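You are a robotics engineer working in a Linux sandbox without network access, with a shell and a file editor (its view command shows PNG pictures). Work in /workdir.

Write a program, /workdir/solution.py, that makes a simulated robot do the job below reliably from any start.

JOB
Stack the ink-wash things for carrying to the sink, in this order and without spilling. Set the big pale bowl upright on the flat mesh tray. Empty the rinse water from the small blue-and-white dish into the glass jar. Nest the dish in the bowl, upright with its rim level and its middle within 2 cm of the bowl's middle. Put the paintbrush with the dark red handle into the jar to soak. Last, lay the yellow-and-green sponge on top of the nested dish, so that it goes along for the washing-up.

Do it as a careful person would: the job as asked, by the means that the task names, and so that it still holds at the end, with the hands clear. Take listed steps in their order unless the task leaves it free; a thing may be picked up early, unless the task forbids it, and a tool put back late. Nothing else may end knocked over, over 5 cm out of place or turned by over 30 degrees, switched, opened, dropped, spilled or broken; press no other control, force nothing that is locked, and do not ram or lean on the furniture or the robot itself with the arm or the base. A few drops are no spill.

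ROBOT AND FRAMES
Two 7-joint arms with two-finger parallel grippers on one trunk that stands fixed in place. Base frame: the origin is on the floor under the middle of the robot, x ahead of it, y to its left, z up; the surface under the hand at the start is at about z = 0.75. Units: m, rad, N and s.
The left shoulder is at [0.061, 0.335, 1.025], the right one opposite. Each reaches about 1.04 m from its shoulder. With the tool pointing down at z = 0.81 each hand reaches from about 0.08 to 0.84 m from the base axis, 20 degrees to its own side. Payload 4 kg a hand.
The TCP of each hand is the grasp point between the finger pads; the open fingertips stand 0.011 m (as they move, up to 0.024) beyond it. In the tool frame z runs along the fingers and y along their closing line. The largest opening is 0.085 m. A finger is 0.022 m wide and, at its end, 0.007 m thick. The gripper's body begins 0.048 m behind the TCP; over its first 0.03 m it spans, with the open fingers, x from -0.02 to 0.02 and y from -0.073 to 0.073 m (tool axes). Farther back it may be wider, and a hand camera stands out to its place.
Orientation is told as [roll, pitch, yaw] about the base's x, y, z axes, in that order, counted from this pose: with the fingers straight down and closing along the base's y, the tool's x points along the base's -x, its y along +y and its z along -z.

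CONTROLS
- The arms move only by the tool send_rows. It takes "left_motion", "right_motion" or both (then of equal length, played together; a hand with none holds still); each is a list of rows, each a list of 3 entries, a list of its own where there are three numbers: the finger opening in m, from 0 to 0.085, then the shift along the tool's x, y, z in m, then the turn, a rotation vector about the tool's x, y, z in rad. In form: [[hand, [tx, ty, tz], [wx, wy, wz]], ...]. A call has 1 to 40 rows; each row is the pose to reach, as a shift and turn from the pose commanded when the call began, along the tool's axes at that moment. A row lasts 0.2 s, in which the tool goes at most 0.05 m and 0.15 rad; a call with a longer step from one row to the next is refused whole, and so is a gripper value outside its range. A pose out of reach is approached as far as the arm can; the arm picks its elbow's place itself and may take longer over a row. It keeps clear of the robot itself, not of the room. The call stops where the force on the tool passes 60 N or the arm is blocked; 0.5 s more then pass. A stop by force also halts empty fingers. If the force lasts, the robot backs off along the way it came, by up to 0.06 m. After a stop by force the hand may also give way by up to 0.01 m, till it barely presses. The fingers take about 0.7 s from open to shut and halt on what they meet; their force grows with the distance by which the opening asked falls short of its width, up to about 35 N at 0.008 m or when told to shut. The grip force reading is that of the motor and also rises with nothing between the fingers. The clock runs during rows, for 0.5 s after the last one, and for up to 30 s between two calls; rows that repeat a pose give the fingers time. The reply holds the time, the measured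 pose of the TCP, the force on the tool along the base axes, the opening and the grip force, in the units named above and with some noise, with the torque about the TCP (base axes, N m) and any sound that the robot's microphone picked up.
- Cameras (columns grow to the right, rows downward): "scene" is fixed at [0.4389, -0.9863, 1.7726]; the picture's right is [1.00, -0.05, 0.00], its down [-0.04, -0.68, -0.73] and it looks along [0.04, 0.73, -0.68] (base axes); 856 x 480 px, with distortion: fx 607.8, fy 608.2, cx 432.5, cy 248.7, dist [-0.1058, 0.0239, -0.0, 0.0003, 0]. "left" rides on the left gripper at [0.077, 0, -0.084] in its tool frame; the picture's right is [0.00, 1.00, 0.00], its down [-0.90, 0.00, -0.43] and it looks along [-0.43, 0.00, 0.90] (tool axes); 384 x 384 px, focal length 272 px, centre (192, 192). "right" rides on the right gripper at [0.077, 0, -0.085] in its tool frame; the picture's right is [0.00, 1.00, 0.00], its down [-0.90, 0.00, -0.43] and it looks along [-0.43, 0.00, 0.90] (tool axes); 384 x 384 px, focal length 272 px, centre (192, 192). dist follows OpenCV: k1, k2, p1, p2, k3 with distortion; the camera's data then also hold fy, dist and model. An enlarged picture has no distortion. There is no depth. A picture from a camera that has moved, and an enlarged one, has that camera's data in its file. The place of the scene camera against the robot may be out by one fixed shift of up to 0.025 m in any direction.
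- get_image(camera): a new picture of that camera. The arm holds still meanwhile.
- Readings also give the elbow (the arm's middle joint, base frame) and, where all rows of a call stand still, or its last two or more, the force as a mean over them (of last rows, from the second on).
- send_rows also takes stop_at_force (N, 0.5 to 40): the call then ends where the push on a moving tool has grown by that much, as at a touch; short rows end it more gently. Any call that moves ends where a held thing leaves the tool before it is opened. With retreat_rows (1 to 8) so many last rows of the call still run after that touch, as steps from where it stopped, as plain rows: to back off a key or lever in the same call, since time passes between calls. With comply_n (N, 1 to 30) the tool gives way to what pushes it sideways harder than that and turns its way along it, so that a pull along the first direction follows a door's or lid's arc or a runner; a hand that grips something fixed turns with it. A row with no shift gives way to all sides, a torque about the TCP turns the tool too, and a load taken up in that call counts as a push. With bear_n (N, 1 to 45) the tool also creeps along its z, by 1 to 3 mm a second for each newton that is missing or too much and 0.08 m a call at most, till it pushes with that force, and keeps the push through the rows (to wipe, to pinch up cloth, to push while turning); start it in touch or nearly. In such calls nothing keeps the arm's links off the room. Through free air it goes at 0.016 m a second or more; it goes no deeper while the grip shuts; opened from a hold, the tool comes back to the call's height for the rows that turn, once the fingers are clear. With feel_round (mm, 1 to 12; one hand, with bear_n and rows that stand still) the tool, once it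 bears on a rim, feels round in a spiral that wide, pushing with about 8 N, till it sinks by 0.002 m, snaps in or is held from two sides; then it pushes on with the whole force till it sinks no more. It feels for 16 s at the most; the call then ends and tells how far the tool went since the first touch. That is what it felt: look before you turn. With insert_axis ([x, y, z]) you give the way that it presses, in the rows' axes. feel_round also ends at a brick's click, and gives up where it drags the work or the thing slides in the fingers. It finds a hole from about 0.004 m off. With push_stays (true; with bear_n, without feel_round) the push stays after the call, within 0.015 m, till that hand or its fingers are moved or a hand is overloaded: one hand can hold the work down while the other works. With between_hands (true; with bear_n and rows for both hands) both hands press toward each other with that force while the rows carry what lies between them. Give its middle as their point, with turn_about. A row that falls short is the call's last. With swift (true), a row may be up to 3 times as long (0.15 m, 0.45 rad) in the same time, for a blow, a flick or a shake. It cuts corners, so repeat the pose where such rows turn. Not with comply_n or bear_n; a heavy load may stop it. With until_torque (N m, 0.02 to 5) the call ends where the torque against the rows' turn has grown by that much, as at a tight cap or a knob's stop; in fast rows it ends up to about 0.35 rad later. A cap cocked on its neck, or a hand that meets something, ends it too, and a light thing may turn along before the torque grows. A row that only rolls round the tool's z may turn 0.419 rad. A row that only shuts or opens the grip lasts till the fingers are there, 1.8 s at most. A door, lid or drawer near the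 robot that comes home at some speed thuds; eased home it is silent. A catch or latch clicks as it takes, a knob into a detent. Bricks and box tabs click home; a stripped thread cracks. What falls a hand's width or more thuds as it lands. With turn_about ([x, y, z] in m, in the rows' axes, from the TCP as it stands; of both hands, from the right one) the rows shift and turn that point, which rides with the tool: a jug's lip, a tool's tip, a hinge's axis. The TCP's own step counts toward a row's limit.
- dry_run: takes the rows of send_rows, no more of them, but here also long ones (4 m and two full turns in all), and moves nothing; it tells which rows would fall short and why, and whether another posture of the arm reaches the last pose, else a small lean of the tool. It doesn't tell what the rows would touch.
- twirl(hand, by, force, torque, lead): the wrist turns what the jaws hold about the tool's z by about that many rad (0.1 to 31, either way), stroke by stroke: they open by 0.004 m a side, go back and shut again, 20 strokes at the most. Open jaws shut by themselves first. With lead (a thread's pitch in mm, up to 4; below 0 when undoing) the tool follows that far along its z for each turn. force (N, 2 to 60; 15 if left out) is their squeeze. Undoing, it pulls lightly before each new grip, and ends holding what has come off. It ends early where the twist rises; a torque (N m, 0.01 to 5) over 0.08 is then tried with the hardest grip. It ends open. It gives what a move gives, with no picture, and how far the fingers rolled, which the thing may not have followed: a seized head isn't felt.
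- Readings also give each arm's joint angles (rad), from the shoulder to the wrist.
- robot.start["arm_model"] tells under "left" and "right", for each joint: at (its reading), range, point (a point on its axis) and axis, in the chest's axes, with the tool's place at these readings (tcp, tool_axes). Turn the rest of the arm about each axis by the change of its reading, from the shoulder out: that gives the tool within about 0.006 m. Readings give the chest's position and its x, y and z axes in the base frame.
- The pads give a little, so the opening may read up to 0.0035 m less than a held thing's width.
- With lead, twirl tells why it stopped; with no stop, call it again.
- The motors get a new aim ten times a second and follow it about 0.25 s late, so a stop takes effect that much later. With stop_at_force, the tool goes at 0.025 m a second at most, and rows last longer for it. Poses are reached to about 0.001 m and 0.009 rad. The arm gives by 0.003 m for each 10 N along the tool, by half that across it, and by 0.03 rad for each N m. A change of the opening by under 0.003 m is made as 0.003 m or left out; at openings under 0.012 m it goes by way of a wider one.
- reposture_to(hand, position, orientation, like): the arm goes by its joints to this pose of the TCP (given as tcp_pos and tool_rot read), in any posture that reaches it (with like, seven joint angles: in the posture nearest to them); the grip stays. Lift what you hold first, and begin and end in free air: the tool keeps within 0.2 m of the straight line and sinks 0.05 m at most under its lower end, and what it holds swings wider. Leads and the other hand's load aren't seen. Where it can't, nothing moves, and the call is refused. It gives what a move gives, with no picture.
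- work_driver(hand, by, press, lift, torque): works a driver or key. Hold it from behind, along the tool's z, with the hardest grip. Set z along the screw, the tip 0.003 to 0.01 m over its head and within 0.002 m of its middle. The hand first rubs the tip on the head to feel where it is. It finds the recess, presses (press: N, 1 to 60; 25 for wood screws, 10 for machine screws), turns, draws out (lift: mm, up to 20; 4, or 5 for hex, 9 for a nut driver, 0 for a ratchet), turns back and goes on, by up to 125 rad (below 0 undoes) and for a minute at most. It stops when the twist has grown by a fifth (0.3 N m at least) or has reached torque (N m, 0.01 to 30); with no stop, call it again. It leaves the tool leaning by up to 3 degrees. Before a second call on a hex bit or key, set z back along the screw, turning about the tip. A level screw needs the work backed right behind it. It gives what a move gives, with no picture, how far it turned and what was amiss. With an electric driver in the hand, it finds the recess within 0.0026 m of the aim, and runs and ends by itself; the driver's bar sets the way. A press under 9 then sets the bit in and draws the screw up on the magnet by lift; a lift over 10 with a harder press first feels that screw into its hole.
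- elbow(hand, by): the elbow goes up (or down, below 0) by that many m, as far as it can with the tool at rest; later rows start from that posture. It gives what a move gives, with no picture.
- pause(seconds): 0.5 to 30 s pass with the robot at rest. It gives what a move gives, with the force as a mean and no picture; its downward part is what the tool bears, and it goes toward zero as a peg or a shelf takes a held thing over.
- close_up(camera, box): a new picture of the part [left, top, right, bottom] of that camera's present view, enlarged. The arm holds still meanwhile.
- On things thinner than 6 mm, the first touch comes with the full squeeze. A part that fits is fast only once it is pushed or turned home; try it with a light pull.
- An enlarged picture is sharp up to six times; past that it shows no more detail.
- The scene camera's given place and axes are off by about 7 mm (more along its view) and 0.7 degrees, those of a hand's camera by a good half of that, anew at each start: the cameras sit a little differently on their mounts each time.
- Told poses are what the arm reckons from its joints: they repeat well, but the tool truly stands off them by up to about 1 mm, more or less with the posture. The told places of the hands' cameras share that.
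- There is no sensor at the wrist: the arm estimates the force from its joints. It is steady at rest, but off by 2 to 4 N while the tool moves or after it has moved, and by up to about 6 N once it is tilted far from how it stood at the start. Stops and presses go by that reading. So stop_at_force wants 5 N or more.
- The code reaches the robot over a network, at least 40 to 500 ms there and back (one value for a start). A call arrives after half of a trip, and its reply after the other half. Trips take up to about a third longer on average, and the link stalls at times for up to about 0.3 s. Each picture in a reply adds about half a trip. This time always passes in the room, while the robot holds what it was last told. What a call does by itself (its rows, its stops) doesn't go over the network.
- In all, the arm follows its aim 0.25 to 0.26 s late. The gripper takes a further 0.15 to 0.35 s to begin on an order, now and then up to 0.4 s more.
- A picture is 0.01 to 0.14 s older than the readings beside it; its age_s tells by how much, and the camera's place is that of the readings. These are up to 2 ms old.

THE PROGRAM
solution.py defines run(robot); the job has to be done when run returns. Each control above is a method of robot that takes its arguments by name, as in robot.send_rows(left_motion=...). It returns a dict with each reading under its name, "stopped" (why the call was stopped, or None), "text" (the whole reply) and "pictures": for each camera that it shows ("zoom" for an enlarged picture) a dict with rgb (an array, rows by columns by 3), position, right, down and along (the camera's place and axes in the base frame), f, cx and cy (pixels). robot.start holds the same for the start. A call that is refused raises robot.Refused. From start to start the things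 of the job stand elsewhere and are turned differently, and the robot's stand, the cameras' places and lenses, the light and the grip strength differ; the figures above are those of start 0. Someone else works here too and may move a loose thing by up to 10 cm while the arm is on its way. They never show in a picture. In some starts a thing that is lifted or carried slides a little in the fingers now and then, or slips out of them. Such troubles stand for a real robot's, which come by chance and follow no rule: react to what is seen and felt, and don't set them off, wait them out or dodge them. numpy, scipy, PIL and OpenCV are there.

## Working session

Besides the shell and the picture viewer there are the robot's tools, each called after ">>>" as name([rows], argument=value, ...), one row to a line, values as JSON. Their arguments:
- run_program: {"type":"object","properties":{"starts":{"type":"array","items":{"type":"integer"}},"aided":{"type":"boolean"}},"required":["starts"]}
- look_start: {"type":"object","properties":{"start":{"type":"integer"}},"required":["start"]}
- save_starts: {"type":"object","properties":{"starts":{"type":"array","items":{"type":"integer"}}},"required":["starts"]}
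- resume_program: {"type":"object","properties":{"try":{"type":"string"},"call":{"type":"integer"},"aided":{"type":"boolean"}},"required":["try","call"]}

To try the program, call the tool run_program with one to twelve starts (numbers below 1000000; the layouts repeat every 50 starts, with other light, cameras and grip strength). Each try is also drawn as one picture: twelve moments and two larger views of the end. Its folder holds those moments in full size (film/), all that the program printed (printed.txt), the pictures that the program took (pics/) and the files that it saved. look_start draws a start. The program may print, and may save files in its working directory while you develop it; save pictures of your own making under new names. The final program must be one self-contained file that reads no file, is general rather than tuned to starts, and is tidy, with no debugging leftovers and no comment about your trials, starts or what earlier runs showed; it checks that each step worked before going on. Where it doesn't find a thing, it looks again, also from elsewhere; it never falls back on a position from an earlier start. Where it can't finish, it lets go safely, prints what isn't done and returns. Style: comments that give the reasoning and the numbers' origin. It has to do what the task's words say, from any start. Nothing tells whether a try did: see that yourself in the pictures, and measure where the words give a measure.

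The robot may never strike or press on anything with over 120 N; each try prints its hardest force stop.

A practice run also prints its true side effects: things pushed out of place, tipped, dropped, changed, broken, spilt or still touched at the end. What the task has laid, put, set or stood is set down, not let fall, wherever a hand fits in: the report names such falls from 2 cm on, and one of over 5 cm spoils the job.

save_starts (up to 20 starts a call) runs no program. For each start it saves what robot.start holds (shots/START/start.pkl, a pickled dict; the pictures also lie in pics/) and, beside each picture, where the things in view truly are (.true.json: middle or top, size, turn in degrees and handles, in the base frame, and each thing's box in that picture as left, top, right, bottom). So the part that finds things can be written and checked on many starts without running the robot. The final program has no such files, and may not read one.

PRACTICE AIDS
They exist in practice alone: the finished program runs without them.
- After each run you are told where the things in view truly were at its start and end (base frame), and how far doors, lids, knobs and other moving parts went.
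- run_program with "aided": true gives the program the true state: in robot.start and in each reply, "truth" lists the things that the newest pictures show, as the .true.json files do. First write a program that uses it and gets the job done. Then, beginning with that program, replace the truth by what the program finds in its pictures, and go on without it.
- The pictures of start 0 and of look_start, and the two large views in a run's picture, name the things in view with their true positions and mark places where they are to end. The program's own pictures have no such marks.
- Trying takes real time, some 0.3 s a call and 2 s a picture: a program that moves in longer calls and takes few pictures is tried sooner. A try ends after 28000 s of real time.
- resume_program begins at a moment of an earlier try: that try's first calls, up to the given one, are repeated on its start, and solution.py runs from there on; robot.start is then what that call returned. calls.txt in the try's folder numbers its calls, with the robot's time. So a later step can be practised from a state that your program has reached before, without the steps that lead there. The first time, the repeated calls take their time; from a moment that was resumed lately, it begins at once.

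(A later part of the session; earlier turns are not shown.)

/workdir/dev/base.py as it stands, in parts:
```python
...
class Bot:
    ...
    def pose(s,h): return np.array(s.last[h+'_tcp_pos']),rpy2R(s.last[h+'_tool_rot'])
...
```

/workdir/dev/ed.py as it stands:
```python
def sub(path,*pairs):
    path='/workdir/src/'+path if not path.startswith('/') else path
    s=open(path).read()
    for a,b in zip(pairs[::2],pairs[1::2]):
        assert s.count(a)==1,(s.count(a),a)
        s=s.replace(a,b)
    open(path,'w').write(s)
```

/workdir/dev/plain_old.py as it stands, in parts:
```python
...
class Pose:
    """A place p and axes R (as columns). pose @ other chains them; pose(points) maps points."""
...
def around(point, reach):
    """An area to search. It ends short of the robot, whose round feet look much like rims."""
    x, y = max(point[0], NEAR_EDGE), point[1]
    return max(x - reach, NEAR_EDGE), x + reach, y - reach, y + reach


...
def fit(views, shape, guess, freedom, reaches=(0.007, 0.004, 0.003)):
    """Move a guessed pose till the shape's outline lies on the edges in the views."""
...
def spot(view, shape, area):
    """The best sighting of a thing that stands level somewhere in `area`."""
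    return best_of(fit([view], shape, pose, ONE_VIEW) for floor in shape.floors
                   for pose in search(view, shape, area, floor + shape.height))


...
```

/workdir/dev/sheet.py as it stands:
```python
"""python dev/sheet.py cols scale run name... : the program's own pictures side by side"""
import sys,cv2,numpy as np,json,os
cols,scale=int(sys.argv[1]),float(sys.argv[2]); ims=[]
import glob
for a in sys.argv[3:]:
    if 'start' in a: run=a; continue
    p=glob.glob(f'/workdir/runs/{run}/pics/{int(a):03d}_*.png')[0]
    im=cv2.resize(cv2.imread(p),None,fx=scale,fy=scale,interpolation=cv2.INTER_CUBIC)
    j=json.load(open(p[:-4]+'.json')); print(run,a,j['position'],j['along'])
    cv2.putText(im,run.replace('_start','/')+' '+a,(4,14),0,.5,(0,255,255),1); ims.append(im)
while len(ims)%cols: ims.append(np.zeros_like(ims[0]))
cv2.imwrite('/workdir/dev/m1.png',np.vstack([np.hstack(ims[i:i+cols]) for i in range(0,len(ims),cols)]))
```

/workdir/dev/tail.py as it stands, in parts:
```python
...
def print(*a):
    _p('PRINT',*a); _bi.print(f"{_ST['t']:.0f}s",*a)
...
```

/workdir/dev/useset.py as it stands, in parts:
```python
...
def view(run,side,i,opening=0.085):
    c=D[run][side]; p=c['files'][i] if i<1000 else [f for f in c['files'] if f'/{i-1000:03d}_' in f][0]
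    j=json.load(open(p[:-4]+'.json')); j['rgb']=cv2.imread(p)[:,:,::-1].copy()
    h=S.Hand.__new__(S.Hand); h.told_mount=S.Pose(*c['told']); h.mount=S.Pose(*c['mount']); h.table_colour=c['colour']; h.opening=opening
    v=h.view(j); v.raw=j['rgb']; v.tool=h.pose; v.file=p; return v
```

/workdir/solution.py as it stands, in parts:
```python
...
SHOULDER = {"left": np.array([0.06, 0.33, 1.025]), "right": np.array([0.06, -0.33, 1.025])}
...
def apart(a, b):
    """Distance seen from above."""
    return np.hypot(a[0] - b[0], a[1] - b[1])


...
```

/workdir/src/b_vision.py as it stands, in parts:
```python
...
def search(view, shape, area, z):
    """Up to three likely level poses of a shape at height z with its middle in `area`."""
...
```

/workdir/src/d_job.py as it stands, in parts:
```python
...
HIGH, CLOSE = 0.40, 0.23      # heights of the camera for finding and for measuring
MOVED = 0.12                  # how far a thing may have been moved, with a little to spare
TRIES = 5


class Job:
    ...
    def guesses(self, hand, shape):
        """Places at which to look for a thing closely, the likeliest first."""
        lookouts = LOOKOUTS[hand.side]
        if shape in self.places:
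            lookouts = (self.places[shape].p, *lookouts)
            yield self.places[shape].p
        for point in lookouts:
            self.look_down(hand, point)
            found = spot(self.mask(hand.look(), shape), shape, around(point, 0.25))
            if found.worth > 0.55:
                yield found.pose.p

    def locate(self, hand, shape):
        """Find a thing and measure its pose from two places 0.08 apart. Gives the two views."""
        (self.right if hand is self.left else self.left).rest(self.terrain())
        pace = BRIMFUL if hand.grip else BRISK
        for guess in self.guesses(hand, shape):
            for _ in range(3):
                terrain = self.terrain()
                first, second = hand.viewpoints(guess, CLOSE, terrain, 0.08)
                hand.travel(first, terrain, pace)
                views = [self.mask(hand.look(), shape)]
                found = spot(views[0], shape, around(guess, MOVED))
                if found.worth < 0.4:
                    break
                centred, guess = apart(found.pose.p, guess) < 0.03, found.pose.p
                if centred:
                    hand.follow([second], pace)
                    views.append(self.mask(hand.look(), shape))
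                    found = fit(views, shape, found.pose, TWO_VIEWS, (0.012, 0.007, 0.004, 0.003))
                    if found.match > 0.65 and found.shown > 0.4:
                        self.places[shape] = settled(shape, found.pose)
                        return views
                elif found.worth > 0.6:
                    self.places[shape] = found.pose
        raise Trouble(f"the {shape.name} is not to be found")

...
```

View /workdir/dev/m1.png

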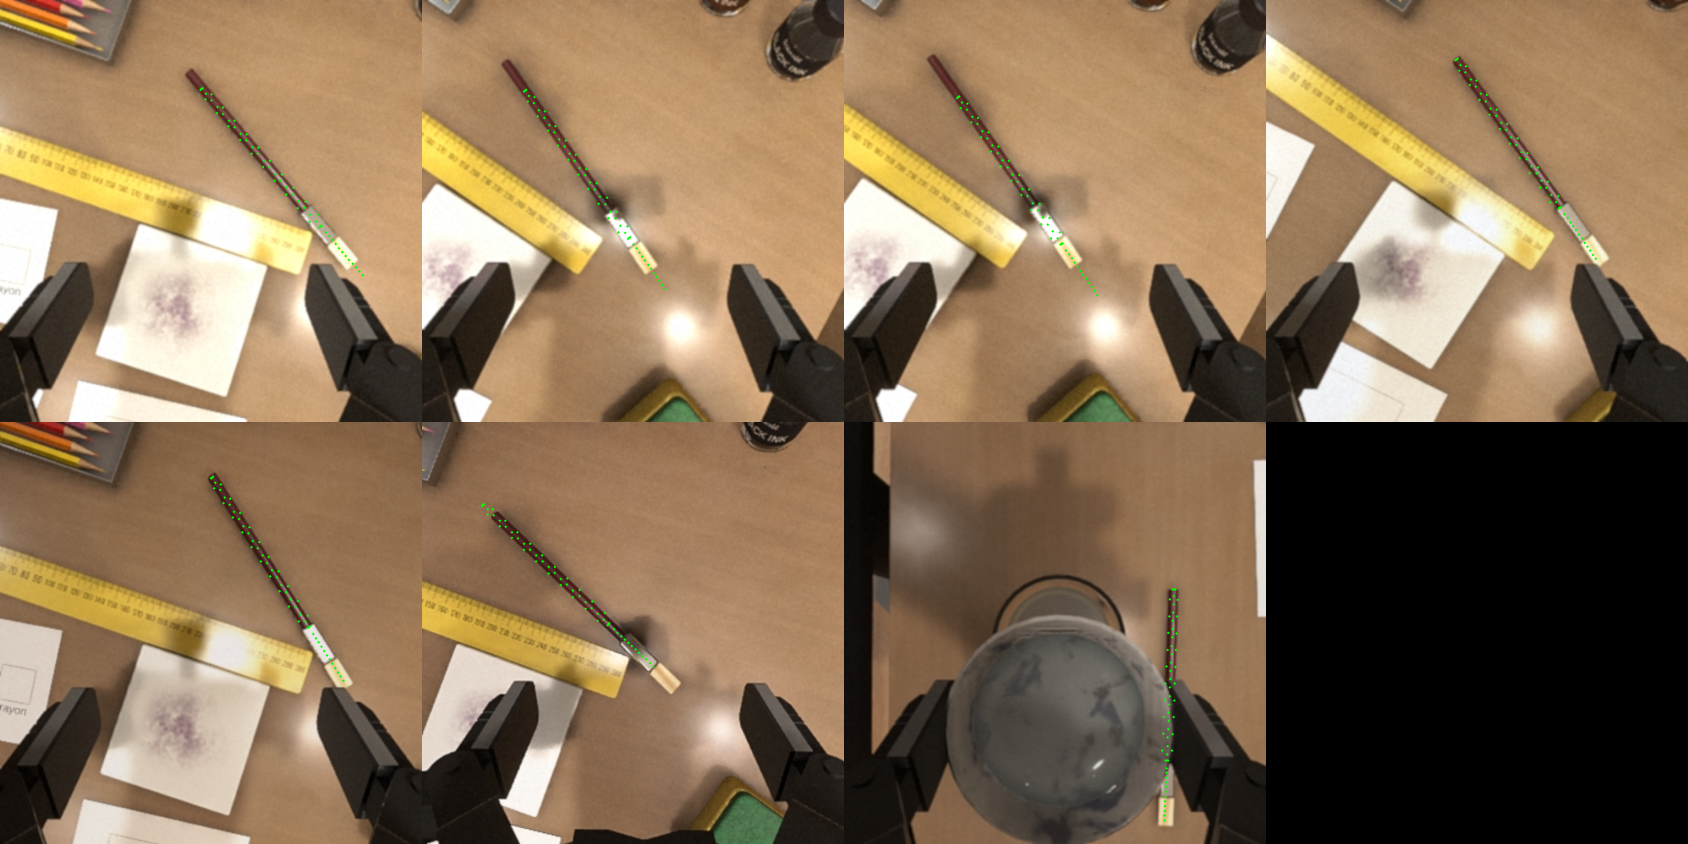

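```bash
cd /workdir && cat dev/useset.py; ls dev | tr '\n' ' '; ls runs | tr '\n' ' ' | cut -c1-3000; grep -h "locate\|TWO\|fit2" runs/029_start*/dev.txt | head -20; sed -n 1,80p dev/tail.py 2>/dev/null; cat build.sh
```

```text
import sys,pickle,numpy as np,cv2,json
sys.path.insert(0,'/workdir/dev')
import plain as S
D=pickle.load(open('/workdir/dev/set.pkl','rb'))
def view(run,side,i,opening=0.085):
    c=D[run][side]; p=c['files'][i] if i<1000 else [f for f in c['files'] if f'/{i-1000:03d}_' in f][0]
    j=json.load(open(p[:-4]+'.json')); j['rgb']=cv2.imread(p)[:,:,::-1].copy()
    h=S.Hand.__new__(S.Hand); h.told_mount=S.Pose(*c['told']); h.mount=S.Pose(*c['mount']); h.table_colour=c['colour']; h.opening=opening
    v=h.view(j); v.raw=j['rgb']; v.tool=h.pose; v.file=p; return v
NOTES.md b_vision_old.py base.py brush_views.pkl cal_eval.py ed.py ends.py ex1.py ex2.py ex3.py ex4.py exp_base.py exp_pinch.py exp_pour.py exp_pour2.py exp_pour3.py exp_slip.py lev.py m1.png m2.png mkset.py montage.py ov.py p4.py p5.py p5a.py p5b.py p5c.py p5d.py p6.py p7.py p7a.py p8.py plain.py plain_old.py pv.sh set.pkl sheet.py show.py spill.py t1.py t10.py t2.py t2s.py t3.py t4.py t5.py t6.py t7.py t8.py t9.py t_b2.py t_b3.py t_b41.py t_bcol.py t_brush.py t_carry.py t_look.py t_survey.py tail.py tr.sh tv.py useset.py 002_start0 003_start0 004_start19 005_start1 005_start10 005_start11 005_start12 005_start2 005_start3 005_start4 005_start5 005_start6 005_start7 005_start8 005_start9 006_start0 006_start19 007_start1 007_start10 007_start11 007_start12 007_start2 007_start3 007_start4 007_start5 007_start6 007_start7 007_start8 007_start9 008_start8 009_start8 010_start10 010_start11 010_start12 010_start13 010_start14 010_start15 010_start2 010_start3 010_start5 010_start7 010_start8 010_start9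 011_start13 011_start2 012_start8 013_start14 014_start11 015_start13 015_start15 015_start2 015_start8 016_start13 017_start13 018_start13 019_start13 020_start13 021_start13 022_start13 023_start13 024_start11 025_start0 025_start1 025_start16 025_start17 025_start18 025_start19 025_start4 025_start6 025_start7 026_start50 026_start52 026_start53 026_start54 026_start55 026_start57 026_start58 026_start59 026_start60 026_start62 026_start64 026_start66 027_start102 027_start104 027_start107 027_start109 027_start114 027_start116 028_start104 029_start157 029_start20 029_start21 029_start22 029_start23 029_start24 029_start25 029_start26 029_start27 029_start28 029_start29 030_start30 030_start31 030_start32 030_start33 030_start34 030_start35 030_start36 030_start37 030_start38 030_start39 031_start32 031_start39 032_start39 033_start39 034_start39 035_start39 036_start39 037_start39 038_start39 039_start40 039_start41 039_start42 039_start43 039_start44 039_start45 039_start46 039_start47 039_start48 039_start49 
[  52.1 c 14]  > locate left tray
[  71.5 c 18]   > locate left bowl
[ 103.1 c 34]   > locate left bowl
[ 107.8 c 38]  > locate right jar
[ 117.2 c 43]   > locate right dish
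[ 180.2 c 69]   > locate left dish
[ 227.6 c 89]   > locate left bowl
[ 231.8 c 93]   > locate right jar
[ 241.5 c 98]   > locate right brush
[ 265.8 c107]   > locate right brush
[ 304.4 c126]   > locate right brush
[ 348.1 c146]   > locate right jar
[ 352.7 c150]   > locate right brush
[ 405.1 c172]   > locate right jar
[ 413.5 c176]   > locate right sponge
[ 450.0 c192]   > locate left sponge
[ 493.6 c211]   > locate left bowl
[  54.0 c 14]  > locate left tray
[  78.5 c 19]   > locate left bowl
[ 113.6 c 35]   > locate left bowl


# ======================= development logging (not part of the final program) =======================
import pickle as _pk, time as _time, traceback as _tb, builtins as _bi
_LOG=[]; _TRUTH={}; _F=open('dev.txt','w'); _ST={'t':0,'depth':0,'calls':0}
_NM={'bowl':'water bowl','tray':'mesh tray','dish':'ink dish','jar':'water jar','brush':'wash brush','sponge':'sponge'}
np.set_printoptions(precision=3,suppress=True,linewidth=200)
def _p(*a):
    _bi.print(f"[{_ST['t']:6.1f} c{_ST['calls']:3d}]"+' '*_ST['depth'],*a,file=_F,flush=True)
def print(*a):
    _p('PRINT',*a); _bi.print(f"{_ST['t']:.0f}s",*a)
class _Proxy:
    def __init__(s,r):
        s._r=r; s.start=r.start; s.Refused=r.Refused; s._upd(r.start); s.last=r.start
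        for c in('left','right'): _LOG.append(dict(tag='start',cam=c,pic=r.start['pictures'][c],truth=dict(_TRUTH),fits=[]))
    def _upd(s,rep):
        for t in rep.get('truth') or []:
            if 'centre' in t and t['name'] in _NM.values():
                o=_TRUTH.get(t['name'])
                t=dict(t,at=len(_LOG)); _TRUTH[t['name']]=t
    def __getattr__(s,name):
        def call(**kw):
            _ST['calls']+=1
            try: rep=getattr(s._r,name)(**kw)
            except s._r.Refused as e:
                _p('REFUSED',name,str(e)[:300]); raise
            if 't' in rep: _ST['t']=rep['t']
            if name=='get_image':
                s._upd(rep); _LOG.append(dict(tag=f"{len(_LOG)} t{_ST['t']:.0f}",cam=kw['camera'],pic=rep['pictures'][kw['camera']],truth=dict(_TRUTH),fits=[]))
            elif name=='dry_run': _p('dry',rep['text'][:200])
            else:
                h=kw.get('hand') or ('left' if 'left_motion' in kw else 'right')
                extra=[l[:230] for l in rep['text'].split('\n') if not l.startswith(('left_','right_','chest','t:','left joints','right joints'))]
                _p(name,h,len(kw.get(h+'_motion',[])),np.array(rep[h+'_tcp_pos']),'J',np.round(rep[h+'_joint angles'],2),'op',rep[h+'_opening'],'F',rep[h+'_wrist_force'],*extra)
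            return rep
        return call
def _err(shape,pose):
    t=_TRUTH.get(_NM.get(shape.name))
    if not t or pose is None: return ''
    half={'bowl':0.0255,'dish':0.0135,'jar':0.0465,'tray':0.0075,'sponge':0.014,'brush':0}[shape.name]
    return f"err {np.round(1000*(pose(-half*Z)-t['centre']),1)} true tilt {t.get('tilt')}"+('' if t['at']>=len(_LOG)-2 else ' (stale)')
def _wrap(cls,name,after=None,show=True):
    f=getattr(cls,name)
    def g(self,*a,**k):
        if show: _p('>',name,*[getattr(x,'side',None) or getattr(x,'name',None) or getattr(getattr(x,'shape',None),'name','') for x in a])
        _ST['depth']+=show
        try: r=f(self,*a,**k)
        finally: _ST['depth']-=show
        if after: after(self,r,*a)
        return r
    setattr(cls,name,g)
_fit=fit
def fit(views,shape,guess,freedom,*a):
    r=_fit(views,shape,guess,freedom,*a); r.shape=shape; r.views=views
    if freedom is IN_PLACE or (freedom is TWO_VIEWS and r.worth>0.3) or shape is PADS: _note('confirm' if freedom is IN_PLACE else 'fit',r)
    return r
def _note(what,r):
    if r.pose is None: _p(what,'nothing'); return
    _p(f"#{len(_LOG)-1}",what,r.shape.name,f"m{r.match:.2f} s{r.shown:.2f}",r.pose.p,f"tilt {np.degrees(r.pose.tilt):.1f}",_err(r.shape,r.pose))
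    for v in r.views:
        if hasattr(v,'idx'):
            _LOG[v.idx]['fits'].append((what,r.shape.name,r.match,r.pose.p,r.pose.R)); _LOG[v.idx]['free']=np.packbits(v.free)
_best=best_of
def best_of(s):
    s=list(s); r=_best(s)
    if not getattr(r,'noted',0): _note('best',r); r.noted=1
    return r
def _view(self,v,picture):
    for i,e in enumerate(_LOG):
        if e['pic'] is picture: v.idx=i; e['view']=(v.pose.p,v.pose.R,self.table_colour); e['opening']=self.opening; e['tool']=(self.pose.p,self.pose.R); e['free']=np.packbits(v.free)
_wrap(Hand,'view',_view,False)
def _ml(self,seen,view):
    t=_TRUTH.get(_NM[self.grip.shape.name]); L=self.load
    d=self.pose.inverse()(np.array(t['centre'])) if t else ''
    _p(f"#{len(_LOG)-1} load",self.grip.shape.name,'seen' if seen else 'NOT SEEN',L.p,f"tilt {np.degrees(L.tilt):.1f}",_err(self.grip.shape,L),'true in tool',d)
    _LOG[-1]['fits'].append(('load',self.grip.shape.name,float(seen),L.p,L.R)); _LOG[-1]['was']=self._was
_ml0=Hand.measure_load
def _ml1(self,view):
    self._was=(self.grip.shape.name,self.load.p,self.load.R); r=_ml0(self,view); _ml(self,r,view); return r
Hand.measure_load=_ml1
#!/bin/bash
# ./build.sh [dev]
cd /workdir
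cat src/a_head.py src/b_vision.py src/c_motion.py src/d_job.py > dev/plain.py
if [ "$1" = dev ]; then cat dev/plain.py dev/tail.py > solution.py; else cp dev/plain.py solution.py; fi
python -c "import ast,sys; ast.parse(open('solution.py').read())" && wc -l solution.py
```

```bash
cd /workdir && cat runs/02[5-9]_start*/dev.txt | grep -E " fit (bowl|dish|jar|tray|sponge|brush) m" | python -c "
import sys,re,numpy as np
d={}
for l in sys.stdin:
    m=re.search(r'fit (\w+) m([\d.]+) s([\d.]+)',l); d.setdefault(m[1],[]).append((float(m[2]),float(m[3])))
for k,a in d.items():
    a=np.array(a); a=a[a[:,0]>.5]; print(k,len(a),np.sort(a[:,0])[:25])
"
cat runs/02[5-9]_start*/dev.txt | grep -E " fit brush m" | grep -E "tilt [0-9]\." | awk '{print}' | sed 's/.*fit brush//' | sort | head -20
```

```text
tray 39 [0.96 0.96 0.98 0.98 0.98 0.98 0.99 0.99 0.99 0.99 0.99 0.99 0.99 0.99
 0.99 0.99 1.   1.   1.   1.   1.   1.   1.   1.   1.  ]
bowl 153 [0.89 0.93 0.94 0.94 0.94 0.95 0.95 0.95 0.95 0.95 0.95 0.96 0.96 0.96
 0.96 0.96 0.96 0.96 0.97 0.97 0.97 0.97 0.97 0.97 0.97]
dish 125 [0.51 0.53 0.57 0.6  0.62 0.69 0.87 0.87 0.89 0.9  0.92 0.93 0.93 0.93
 0.93 0.94 0.94 0.94 0.94 0.94 0.94 0.95 0.95 0.95 0.95]
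jar 134 [0.8  0.84 0.85 0.87 0.87 0.87 0.89 0.89 0.89 0.89 0.9  0.9  0.9  0.9
 0.9  0.91 0.91 0.91 0.91 0.92 0.92 0.92 0.92 0.92 0.93]
brush 79 [0.85 0.87 0.89 0.9  0.91 0.92 0.93 0.93 0.93 0.93 0.94 0.94 0.95 0.95
 0.95 0.95 0.95 0.95 0.96 0.96 0.96 0.96 0.96 0.96 0.97]
sponge 122 [0.51 0.51 0.51 0.51 0.52 0.52 0.53 0.53 0.53 0.54 0.54 0.56 0.57 0.57
 1.   1.   1.   1.   1.   1.   1.   1.   1.   1.   1.  ]
 m0.85 s1.00 [ 0.456 -0.215  0.753] tilt 3.8 err [ 0.3 -1.8 -1.2] true tilt 0
 m0.89 s1.00 [0.474 0.118 0.754] tilt 1.1 err [-0.9  1.6 -0.5] true tilt 2
 m0.90 s1.00 [ 0.462 -0.098  0.751] tilt 2.9 
 m0.91 s1.00 [ 0.61  -0.341  0.752] tilt 0.8 err [-1.   0.5 -2.4] true tilt 0
 m0.92 s0.97 [0.41  0.116 0.754] tilt 4.0 err [ 0.2  0.4 -0.1] true tilt 10
 m0.93 s1.00 [ 0.71  -0.22   0.751] tilt 3.3 
 m0.93 s1.00 [0.302 0.047 0.754] tilt 5.3 err [-0.  -0.2 -0.1] true tilt 2
 m0.93 s1.00 [0.377 0.069 0.752] tilt 2.4 err [-0.4  0.8 -1.5] true tilt 1
 m0.93 s1.00 [0.473 0.122 0.752] tilt 5.7 err [-0.7  1.4 -2.2] true tilt 2
 m0.94 s0.99 [ 0.586 -0.051  0.754] tilt 5.8 err [-0.7  1.9  0.1] true tilt 0
 m0.94 s1.00 [ 0.536 -0.082  0.754] tilt 2.5 err [ 1.   0.4 -0.3] true tilt 10
 m0.95 s1.00 [ 0.523 -0.362  0.754] tilt 1.2 err [ 2.5 -2.4 -0.2] true tilt 10
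 m0.95 s1.00 [ 0.584 -0.208  0.753] tilt 1.4 
 m0.95 s1.00 [ 0.611 -0.221  0.751] tilt 4.2 
 m0.95 s1.00 [ 0.899 -0.145  0.753] tilt 6.5 err [ 0.4 -0.4 -1.3] true tilt 0
 m0.95 s1.00 [0.473 0.123 0.753] tilt 3.0 
 m0.95 s1.00 [0.476 0.154 0.753] tilt 1.6 
 m0.96 s1.00 [ 0.39  -0.013  0.752] tilt 1.8 err [-1.2  1.  -1.8] true tilt 0
 m0.96 s1.00 [ 0.499 -0.111  0.755] tilt 3.2 
 m0.96 s1.00 [ 0.899 -0.142  0.758] tilt 8.4 err [0.1 2.5 4.3] true tilt 12
```

```bash
cd /workdir && sed -n 45,75p runs/039_start44/calls.txt | cut -c1-220; cat runs/039_start44/printed.txt; ls runs/039_start44 runs/039_start44/pics | head -120 | tr '\n' ' '
```

```text
45 127.5 s send_rows
46 127.6 s get_image
47 129.8 s send_rows
48 130.0 s get_image
49 132.3 s send_rows
50 132.5 s get_image
51 135.4 s send_rows
52 135.6 s get_image
53 140.6 s send_rows
54 142.2 s send_rows
55 144.3 s send_rows
56 144.5 s get_image
57 148.0 s send_rows
58 149.3 s send_rows
59 151.2 s send_rows
60 153.3 s send_rows
61 153.5 s get_image
62 155.5 s send_rows
63 155.7 s get_image
64 157.8 s send_rows
65 158.0 s get_image
66 160.4 s send_rows
67 160.5 s get_image
68 163.9 s send_rows
69 164.1 s get_image
70 169.1 s send_rows
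71 171.2 s send_rows
72 173.2 s send_rows
73 173.4 s get_image
74 179.9 s send_rows
75 180.1 s get_image
Trouble: the dish is not in the right hand
All done.
runs/039_start44: calls.txt film film.png pics printed.txt solution.py  runs/039_start44/pics: 000_left.json 000_left.png 000_right.json 000_right.png 000_scene.json 000_scene.png 006_left.json 006_left.png 008_left.json 008_left.png 016_right.json 016_right.png 018_right.json 018_right.png 023_left.json 023_left.png 025_left.json 025_left.png 029_left.json 029_left.png 031_left.json 031_left.png 034_left.json 034_left.png 039_left.json 039_left.png 042_left.json 042_left.png 049_left.json 049_left.png 052_left.json 052_left.png 059_right.json 059_right.png 061_right.json 061_right.png 063_right.json 063_right.png 066_right.json 066_right.png 068_right.json 068_right.png 073_right.json 073_right.png 079_right.json 079_right.png 081_right.json 081_right.png 084_right.json 084_right.png 086_right.json 086_right.png 088_right.json 088_right.png 093_right.json 093_right.png 096_right.json 096_right.png 099_right.json 099_right.png 103_right.json 103_right.png 105_right.json 105_right.png 108_right.json 108_right.png 118_left.json 118_left.png 121_left.json 121_left.png 124_left.json 124_left.png 129_left.json 129_left.png 131_left.json 131_left.png 139_left.json 139_left.png 141_left.json 141_left.png 147_right.json 147_right.png 149_right.json 149_right.png 152_right.json 152_right.png 154_right.json 154_right.png 158_right.json 158_right.png 165_right.json 165_right.png 169_right.json 169_right.png 178_right.json 178_right.png 180_right.json 180_right.png 182_right.json 182_right.png 185_right.json 185_right.png 187_right.json 187_right.png 191_right.json 191_right.png 193_right.json 193_right.png 205_left.json 205_left.png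 207_left.json 
```

```bash
cd /workdir/dev && cat > t_b4.py <<'EOF'
from useset import *
import plain_old as O
np.set_printoptions(precision=2,suppress=True,linewidth=220)
for a,b in ((1145,1147),(1157,1159),(1169,1171),(1184,1186),(1197,1199),(1147,1145),(1171,1169),(1159,1157),(1186,1184),(1199,1197)):
    vs=[view('039_start41','right',i) for i in (a,b)]
    f=S.spot(vs[0],S.BRUSH,S.around([.95,.03],.12))
    r=S.fit(vs,S.BRUSH,f.pose,S.TWO_VIEWS,(0.012,0.007,0.004,0.003))
    o=[S.fit(vs,S.BRUSH,S.Pose(q.p,q.R),S.TWO_VIEWS,(0.012,0.007,0.004,0.003)) for q in O.search(vs[0],O.BRUSH,O.around([.95,.03],.12),.754)]
    print(a,b,round(f.worth,2),'two',round(r.match,2),round(r.shown,2),'forced',[(round(x.match,2),round(x.shown,2)) for x in o])
EOF
python t_b4.py; cd ..; cat runs/02[5-9]_start*/dev.txt | grep -E " best (sponge|dish) m0.[4-7]" | head -40
```

```text
1145 1147 0.48 two 0.44 0.72 forced [(np.float64(0.55), 1.0), (np.float64(0.46), 0.94), (np.float64(0.46), 1.0)]
1157 1159 0.48 two 0.44 0.53 forced [(np.float64(0.38), 0.95), (np.float64(0.32), 1.0), (np.float64(0.38), 0.82)]
1169 1171 0.43 two 0.36 1.0 forced [(np.float64(0.32), 1.0), (np.float64(0.28), 1.0), (np.float64(0.27), 0.67)]
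1184 1186 0.52 two 0.48 0.43 forced [(np.float64(0.32), 1.0), (np.float64(0.25), 1.0), (np.float64(0.44), 1.0)]
1197 1199 0.42 two 0.66 0.45 forced [(np.float64(0.22), 0.85), (np.float64(0.33), 1.0), (np.float64(0.3), 0.91)]
1147 1145 0.62 two 0.46 0.86 forced [(np.float64(0.55), 1.0), (np.float64(0.46), 0.94), (np.float64(0.43), 1.0)]
1171 1169 0.63 two 0.47 1.0 forced [(np.float64(0.47), 1.0), (np.float64(0.33), 1.0), (np.float64(0.32), 1.0)]
1159 1157 0.52 two 0.97 0.21 forced [(np.float64(0.45), 0.95), (np.float64(0.35), 1.0), (np.float64(0.38), 0.95)]
1186 1184 0.45 two 0.45 0.47 forced [(np.float64(0.32), 1.0), (np.float64(0.44), 1.0), (np.float64(0.38), 0.61)]
1199 1197 0.53 two 0.46 0.6 forced [(np.float64(0.34), 0.86), (np.float64(0.41), 0.87), (np.float64(0.39), 0.79)]
[  45.6 c 14]   #5 best dish m0.44 s1.00 [ 0.674 -0.154  0.832] tilt 0.0 err [250.  -47.1  55.5] true tilt 0
[  97.0 c 39]   #14 best dish m0.47 s0.98 [0.398 0.477 0.838] tilt 51.7 err [-20.3 575.6  66.9] true tilt 0
[  46.7 c 14]   #5 best dish m0.45 s1.00 [0.45  0.058 0.82 ] tilt 0.0 err [ 24.8 310.5  43.9] true tilt 0
[  98.7 c 38]   #14 best dish m0.49 s0.93 [0.439 0.495 0.833] tilt 52.8 err [ 20.3 739.4  61.7] true tilt 0
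[  96.7 c 39]   #14 best dish m0.44 s1.00 [0.403 0.358 0.84 ] tilt 42.8 err [-40.5 399.9  67.5] true tilt 0
[  46.7 c 14]   #5 best dish m0.48 s0.68 [ 0.584 -0.112  0.806] tilt 0.0 err [ 216.3 -111.5   29.1] true tilt 0
[  46.7 c 14]   #5 best dish m0.45 s1.00 [ 0.634 -0.117  0.831] tilt 0.0 err [ 266.3 -117.1   54.7] true tilt 0
[  94.7 c 38]   #14 best dish m0.40 s0.98 [0.364 0.501 0.838] tilt 54.2 err [  1.6 491.8  67.1] true tilt 0
[  49.0 c 14]   #5 best dish m0.47 s1.00 [ 0.59  -0.125  0.828] tilt 0.0 err [292.4 223.1  51.8] true tilt 0
[  49.0 c 14]   #5 best dish m0.48 s1.00 [0.522 0.037 0.833] tilt 0.0 err [224.  385.3  56. ] true tilt 0
[ 104.3 c 40]   #14 best dish m0.49 s1.00 [0.344 0.248 0.84 ] tilt 45.7 err [ 38.3 601.9  67.4] true tilt 0
[  52.6 c 14]   #5 best dish m0.41 s1.00 [0.377 0.038 0.803] tilt 0.0 err [-119.6  264.    26.4] true tilt 0
[ 108.6 c 39]   #14 best dish m0.51 s1.00 [0.513 0.153 0.837] tilt 52.3 err [ 16.5 389.4  65.8] true tilt 0
[  46.0 c 14]   #5 best dish m0.62 s0.42 [0.613 0.247 0.849] tilt 0.0 err [148.6 424.   72.7] true tilt 0
[ 113.4 c 48]   #18 best dish m0.43 s0.95 [0.464 0.482 0.836] tilt 54.7 err [  7.2 651.2  65.4] true tilt 0
[  48.0 c 14]   #5 best dish m0.49 s1.00 [ 0.674 -0.154  0.83 ] tilt 0.0 err [250.2 -46.6  53.5] true tilt 0
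[ 101.3 c 39]   #14 best dish m0.41 s1.00 [0.399 0.478 0.838] tilt 51.9 err [-18.5 576.7  66.2] true tilt 0
[  48.9 c 14]   #5 best dish m0.47 s1.00 [ 0.584 -0.068  0.835] tilt 0.0 err [303.5  76.7  58.4] true tilt 0
[  48.9 c 14]   #5 best dish m0.48 s1.00 [ 0.522 -0.003  0.832] tilt 0.0 err [241.9 142.   55.8] true tilt 0
[  48.9 c 14]   #5 best dish m0.43 s1.00 [ 0.672 -0.127  0.831] tilt 0.0 err [311.1  16.3  54.4] true tilt 0
[  48.9 c 14]   #5 best dish m0.50 s1.00 [0.402 0.056 0.856] tilt 0.0 err [ 41.2 198.9  79.6] true tilt 0
[ 117.6 c 41]   #14 best dish m0.41 s0.92 [0.416 0.476 0.847] tilt 51.7 err [ 60.7 610.3  75.7] true tilt 0
[  45.4 c 14]   #5 best dish m0.46 s1.00 [ 0.592 -0.156  0.832] tilt 0.0 err [293.6 192.4  55.3] true tilt 0
[  45.4 c 14]   #5 best dish m0.50 s1.00 [0.524 0.04  0.83 ] tilt 0.0 err [225.8 387.5  53.9] true tilt 0
[ 101.2 c 40]   #14 best dish m0.49 s1.00 [0.348 0.253 0.841] tilt 46.5 err [ 41.5 606.7  68.8] true tilt 0
[  45.5 c 14]   #5 best dish m0.46 s1.00 [ 0.591 -0.156  0.829] tilt 0.0 err [275.4 -33.6  52.4] true tilt 0
[  45.5 c 14]   #5 best dish m0.46 s1.00 [0.389 0.069 0.821] tilt 0.0 err [ 73.2 191.2  44. ] true tilt 0
[ 102.0 c 40]   #14 best dish m0.41 s1.00 [0.362 0.431 0.84 ] tilt 49.3 err [ 36.7 549.2  68. ] true tilt 0
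[  46.6 c 14]   #5 best dish m0.64 s0.46 [0.625 0.254 0.833] tilt 0.0 err [161.5 431.2  56.6] true tilt 0
[  97.4 c 38]   #14 best dish m0.45 s0.93 [0.469 0.481 0.842] tilt 54.4 err [ 13.  649.8  71.4] true tilt 0
[ 107.3 c 39]   #14 best dish m0.41 s0.97 [0.365 0.511 0.831] tilt 51.8 err [-80.  635.4  59.4] true tilt 0
[  65.8 c 20]   #7 best dish m0.48 s0.88 [0.552 0.217 0.816] tilt 0.0 err [127.7 379.8  39.6] true tilt 0
[ 128.5 c 47]   #16 best dish m0.43 s1.00 [0.409 0.165 0.843] tilt 49.3 err [-22.3 336.   71.2] true tilt 0
[  46.2 c 14]   #5 best dish m0.47 s1.00 [ 0.591 -0.084  0.829] tilt 0.0 err [217.8   4.6  52.4] true tilt 0
[  46.2 c 14]   #5 best dish m0.45 s1.00 [0.353 0.105 0.798] tilt 0.0 err [-20.4 194.5  21.4] true tilt 0
[ 101.3 c 39]   #14 best dish m0.45 s1.00 [0.33  0.477 0.841] tilt 49.9 err [-35.8 558.   69.4] true tilt 0
[  45.0 c 14]   #5 best dish m0.45 s1.00 [0.562 0.077 0.833] tilt 0.0 err [ 67.7 283.6  56.5] true tilt 0
[  95.1 c 39]   #14 best dish m0.50 s1.00 [0.425 0.332 0.842] tilt 48.6 err [-77.  545.3  70.5] true tilt 0
[  46.0 c 14]   #5 best dish m0.61 s0.70 [ 0.622 -0.069  0.828] tilt 0.0 err [305.3 119.9  51.8] true tilt 0
[  46.0 c 14]   #5 best dish m0.49 s0.77 [0.652 0.296 0.795] tilt 0.0 err [334.7 484.8  18.4] true tilt 0
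```

```bash
cd /workdir && python dev/sheet.py 4 1.1 039_start44 68 73 79 81 84 86 88 93
```

```text
039_start44 68 [0.4388, -0.15, 0.9273] [-0.001, 0.0034, -1.0]
039_start44 73 [0.4274, -0.1304, 0.9146] [-0.0013, 0.0033, -1.0]
039_start44 79 [0.2905, -0.16, 1.0704] [0.0841, -0.1377, -0.987]
039_start44 81 [0.3601, -0.119, 1.0706] [0.0823, -0.1454, -0.986]
039_start44 84 [0.3846, -0.169, 1.0036] [0.0399, -0.1615, -0.9861]
039_start44 86 [0.4604, -0.1488, 1.0039] [0.047, -0.159, -0.9862]
039_start44 88 [0.4346, -0.1467, 0.9277] [-0.0039, 0.0045, -1.0]
039_start44 93 [0.4188, -0.1306, 0.9148] [-0.0038, 0.0044, -1.0]
```

View /workdir/dev/m1.png

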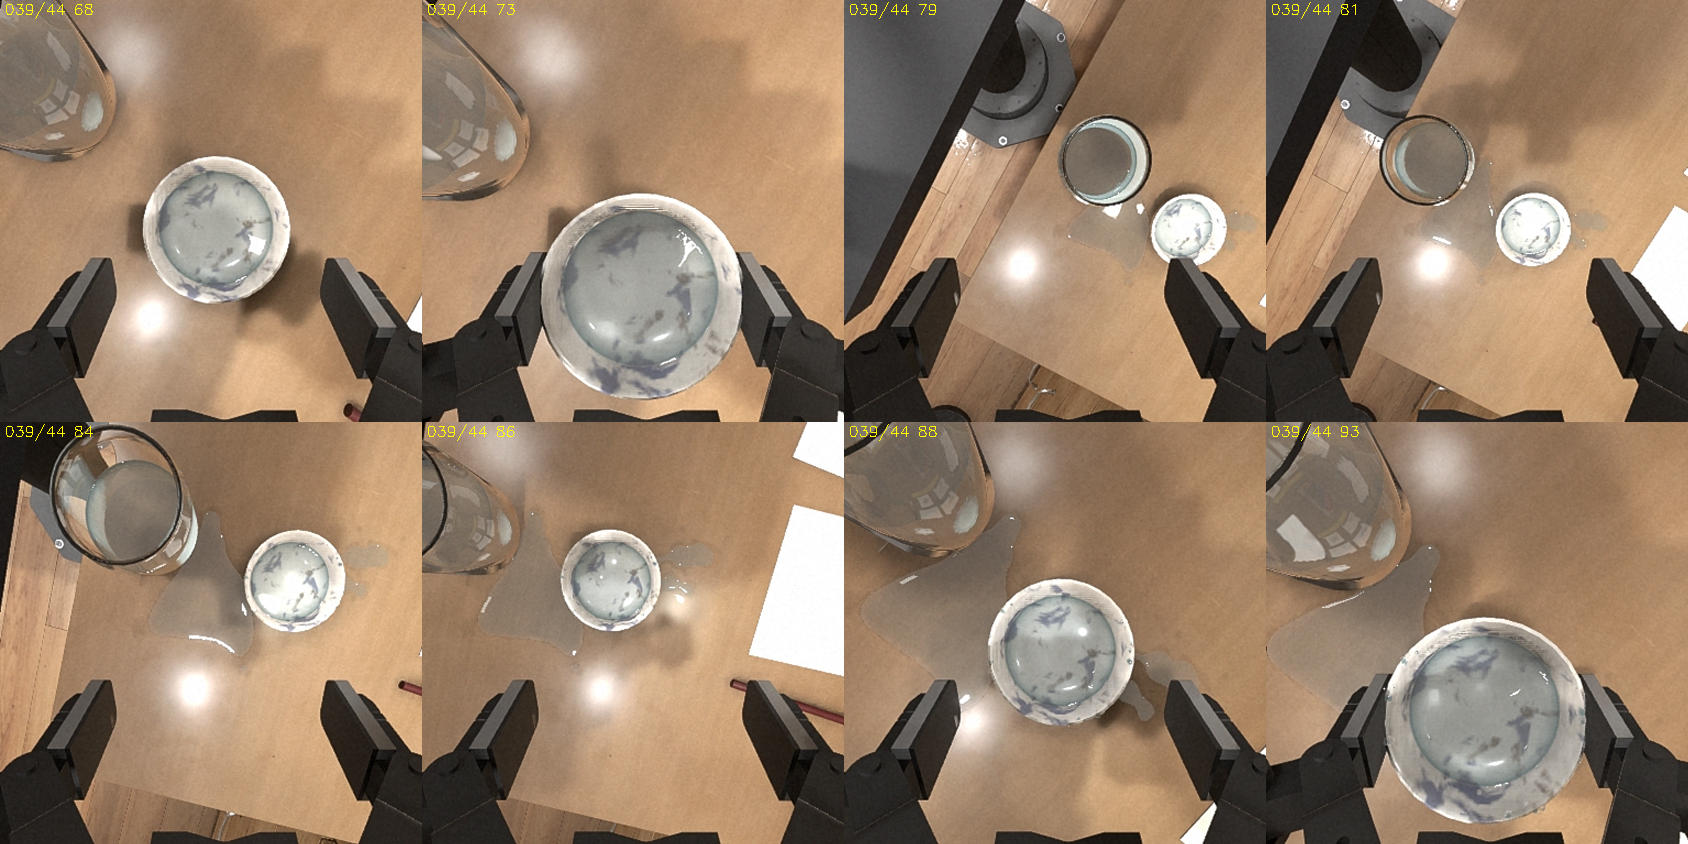

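```bash
cd /workdir/dev && cat > p7b.py <<'EOF'
from ed import sub
sub('d_job.py', 'shape, around(point, 0.25))', 'shape, around(point, 0.35))',
    'if found.match > 0.65 and found.shown > 0.4:', 'if found.match > 0.7 and found.shown > 0.4:')
EOF
python p7b.py && cd .. && ./build.sh && awk 'length>100' solution.py | wc -l && cd dev && nproc && (python t_survey.py 0 brush > s0.txt & python t_survey.py 1 brush > s1.txt; wait) ; cat s0.txt s1.txt | awk '{printf "%s %s %s | ", $1,$3,$4; if (NR%6==0) print ""}'
```

```text
1395 solution.py
0
2
025/0 1.00 0.00 | 025/16 0.92 0.52@0.22,-0.03 | 025/18 0.95 0.00 | 025/4 1.00 0.00 | 025/7 0.89 0.48 | 026/52 0.80 0.44 | 
026/54 0.96 0.00 | 026/57 0.85 0.48 | 026/59 0.79 0.48 | 026/62 0.86 0.43 | 026/66 0.88 0.45 | 027/104 1.00 0.00 | 
027/109 0.66 0.52@0.51,0.05 | 027/116 0.98 0.37 | 029/20 0.98 0.00 | 029/22 0.77 0.52@0.33,-0.01 | 029/24 0.95 0.52@0.21,-0.03 | 029/26 0.95 0.00 | 
029/28 0.97 0.00 | 030/30 0.98 0.00 | 030/32 0.91 0.00 | 030/34 0.96 0.49 | 030/36 0.91 0.00 | 030/38 0.85 0.44 | 
039/40 0.74 0.47 | 039/42 0.77 0.00 | 039/44 0.79 0.00 | 039/46 0.85 0.00 | 039/48 0.91 0.00 | 025/1 0.98 0.49 | 
025/17 1.00 0.00 | 025/19 0.83 0.00 | 025/6 0.99 0.47 | 026/50 1.00 0.00 | 026/53 1.00 0.00 | 026/55 0.99 0.00 | 
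026/58 0.90 0.00 | 026/60 0.91 0.47 | 026/64 0.75 0.42 | 027/102 0.84 0.54@0.21,-0.05 | 027/107 0.88 0.48 | 027/114 0.70 0.35 | 
029/157 0.88 0.50 | 029/21 0.99 0.52@0.32,0.00 | 029/23 0.80 0.00 | 029/25 0.97 0.00 | 029/27 0.95 0.45 | 029/29 0.81 0.50 | 
030/31 1.00 0.00 | 030/33 0.84 0.52@0.66,-0.05 | 030/35 0.98 0.00 | 030/37 1.00 0.00 | 030/39 0.84 0.52@0.79,-0.01 | 039/41 0.71 0.44 | 
039/43 1.00 0.50@0.66,-0.42 | 039/45 0.93 0.00 | 039/47 0.90 0.00 | 039/49 0.97 0.00 | 
```

```bash
cd /workdir/dev && cat > p7c.py <<'EOF'
from ed import sub
sub('d_job.py', '''            if found.worth > 0.55:
                yield found.pose.p
''', '''            if found.worth > 0.55 and apart(found.pose.p, SHOULDER[hand.side]) < FURTHEST:
                yield found.pose.p
''', '''MOVED = 0.12                  # how far a thing may have been moved, with a little to spare
''', '''MOVED = 0.12                  # how far a thing may have been moved, with a little to spare
FURTHEST = 0.95               # from the shoulder, seen from above, that a leaning hand can work
''')
EOF
python p7c.py && cd .. && ./build.sh && awk 'length>100' solution.py | wc -l && python -m pyflakes solution.py; cp -r src src_ctx7
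```

```text
1396 solution.py
0
python3.13: No module named pyflakes
```

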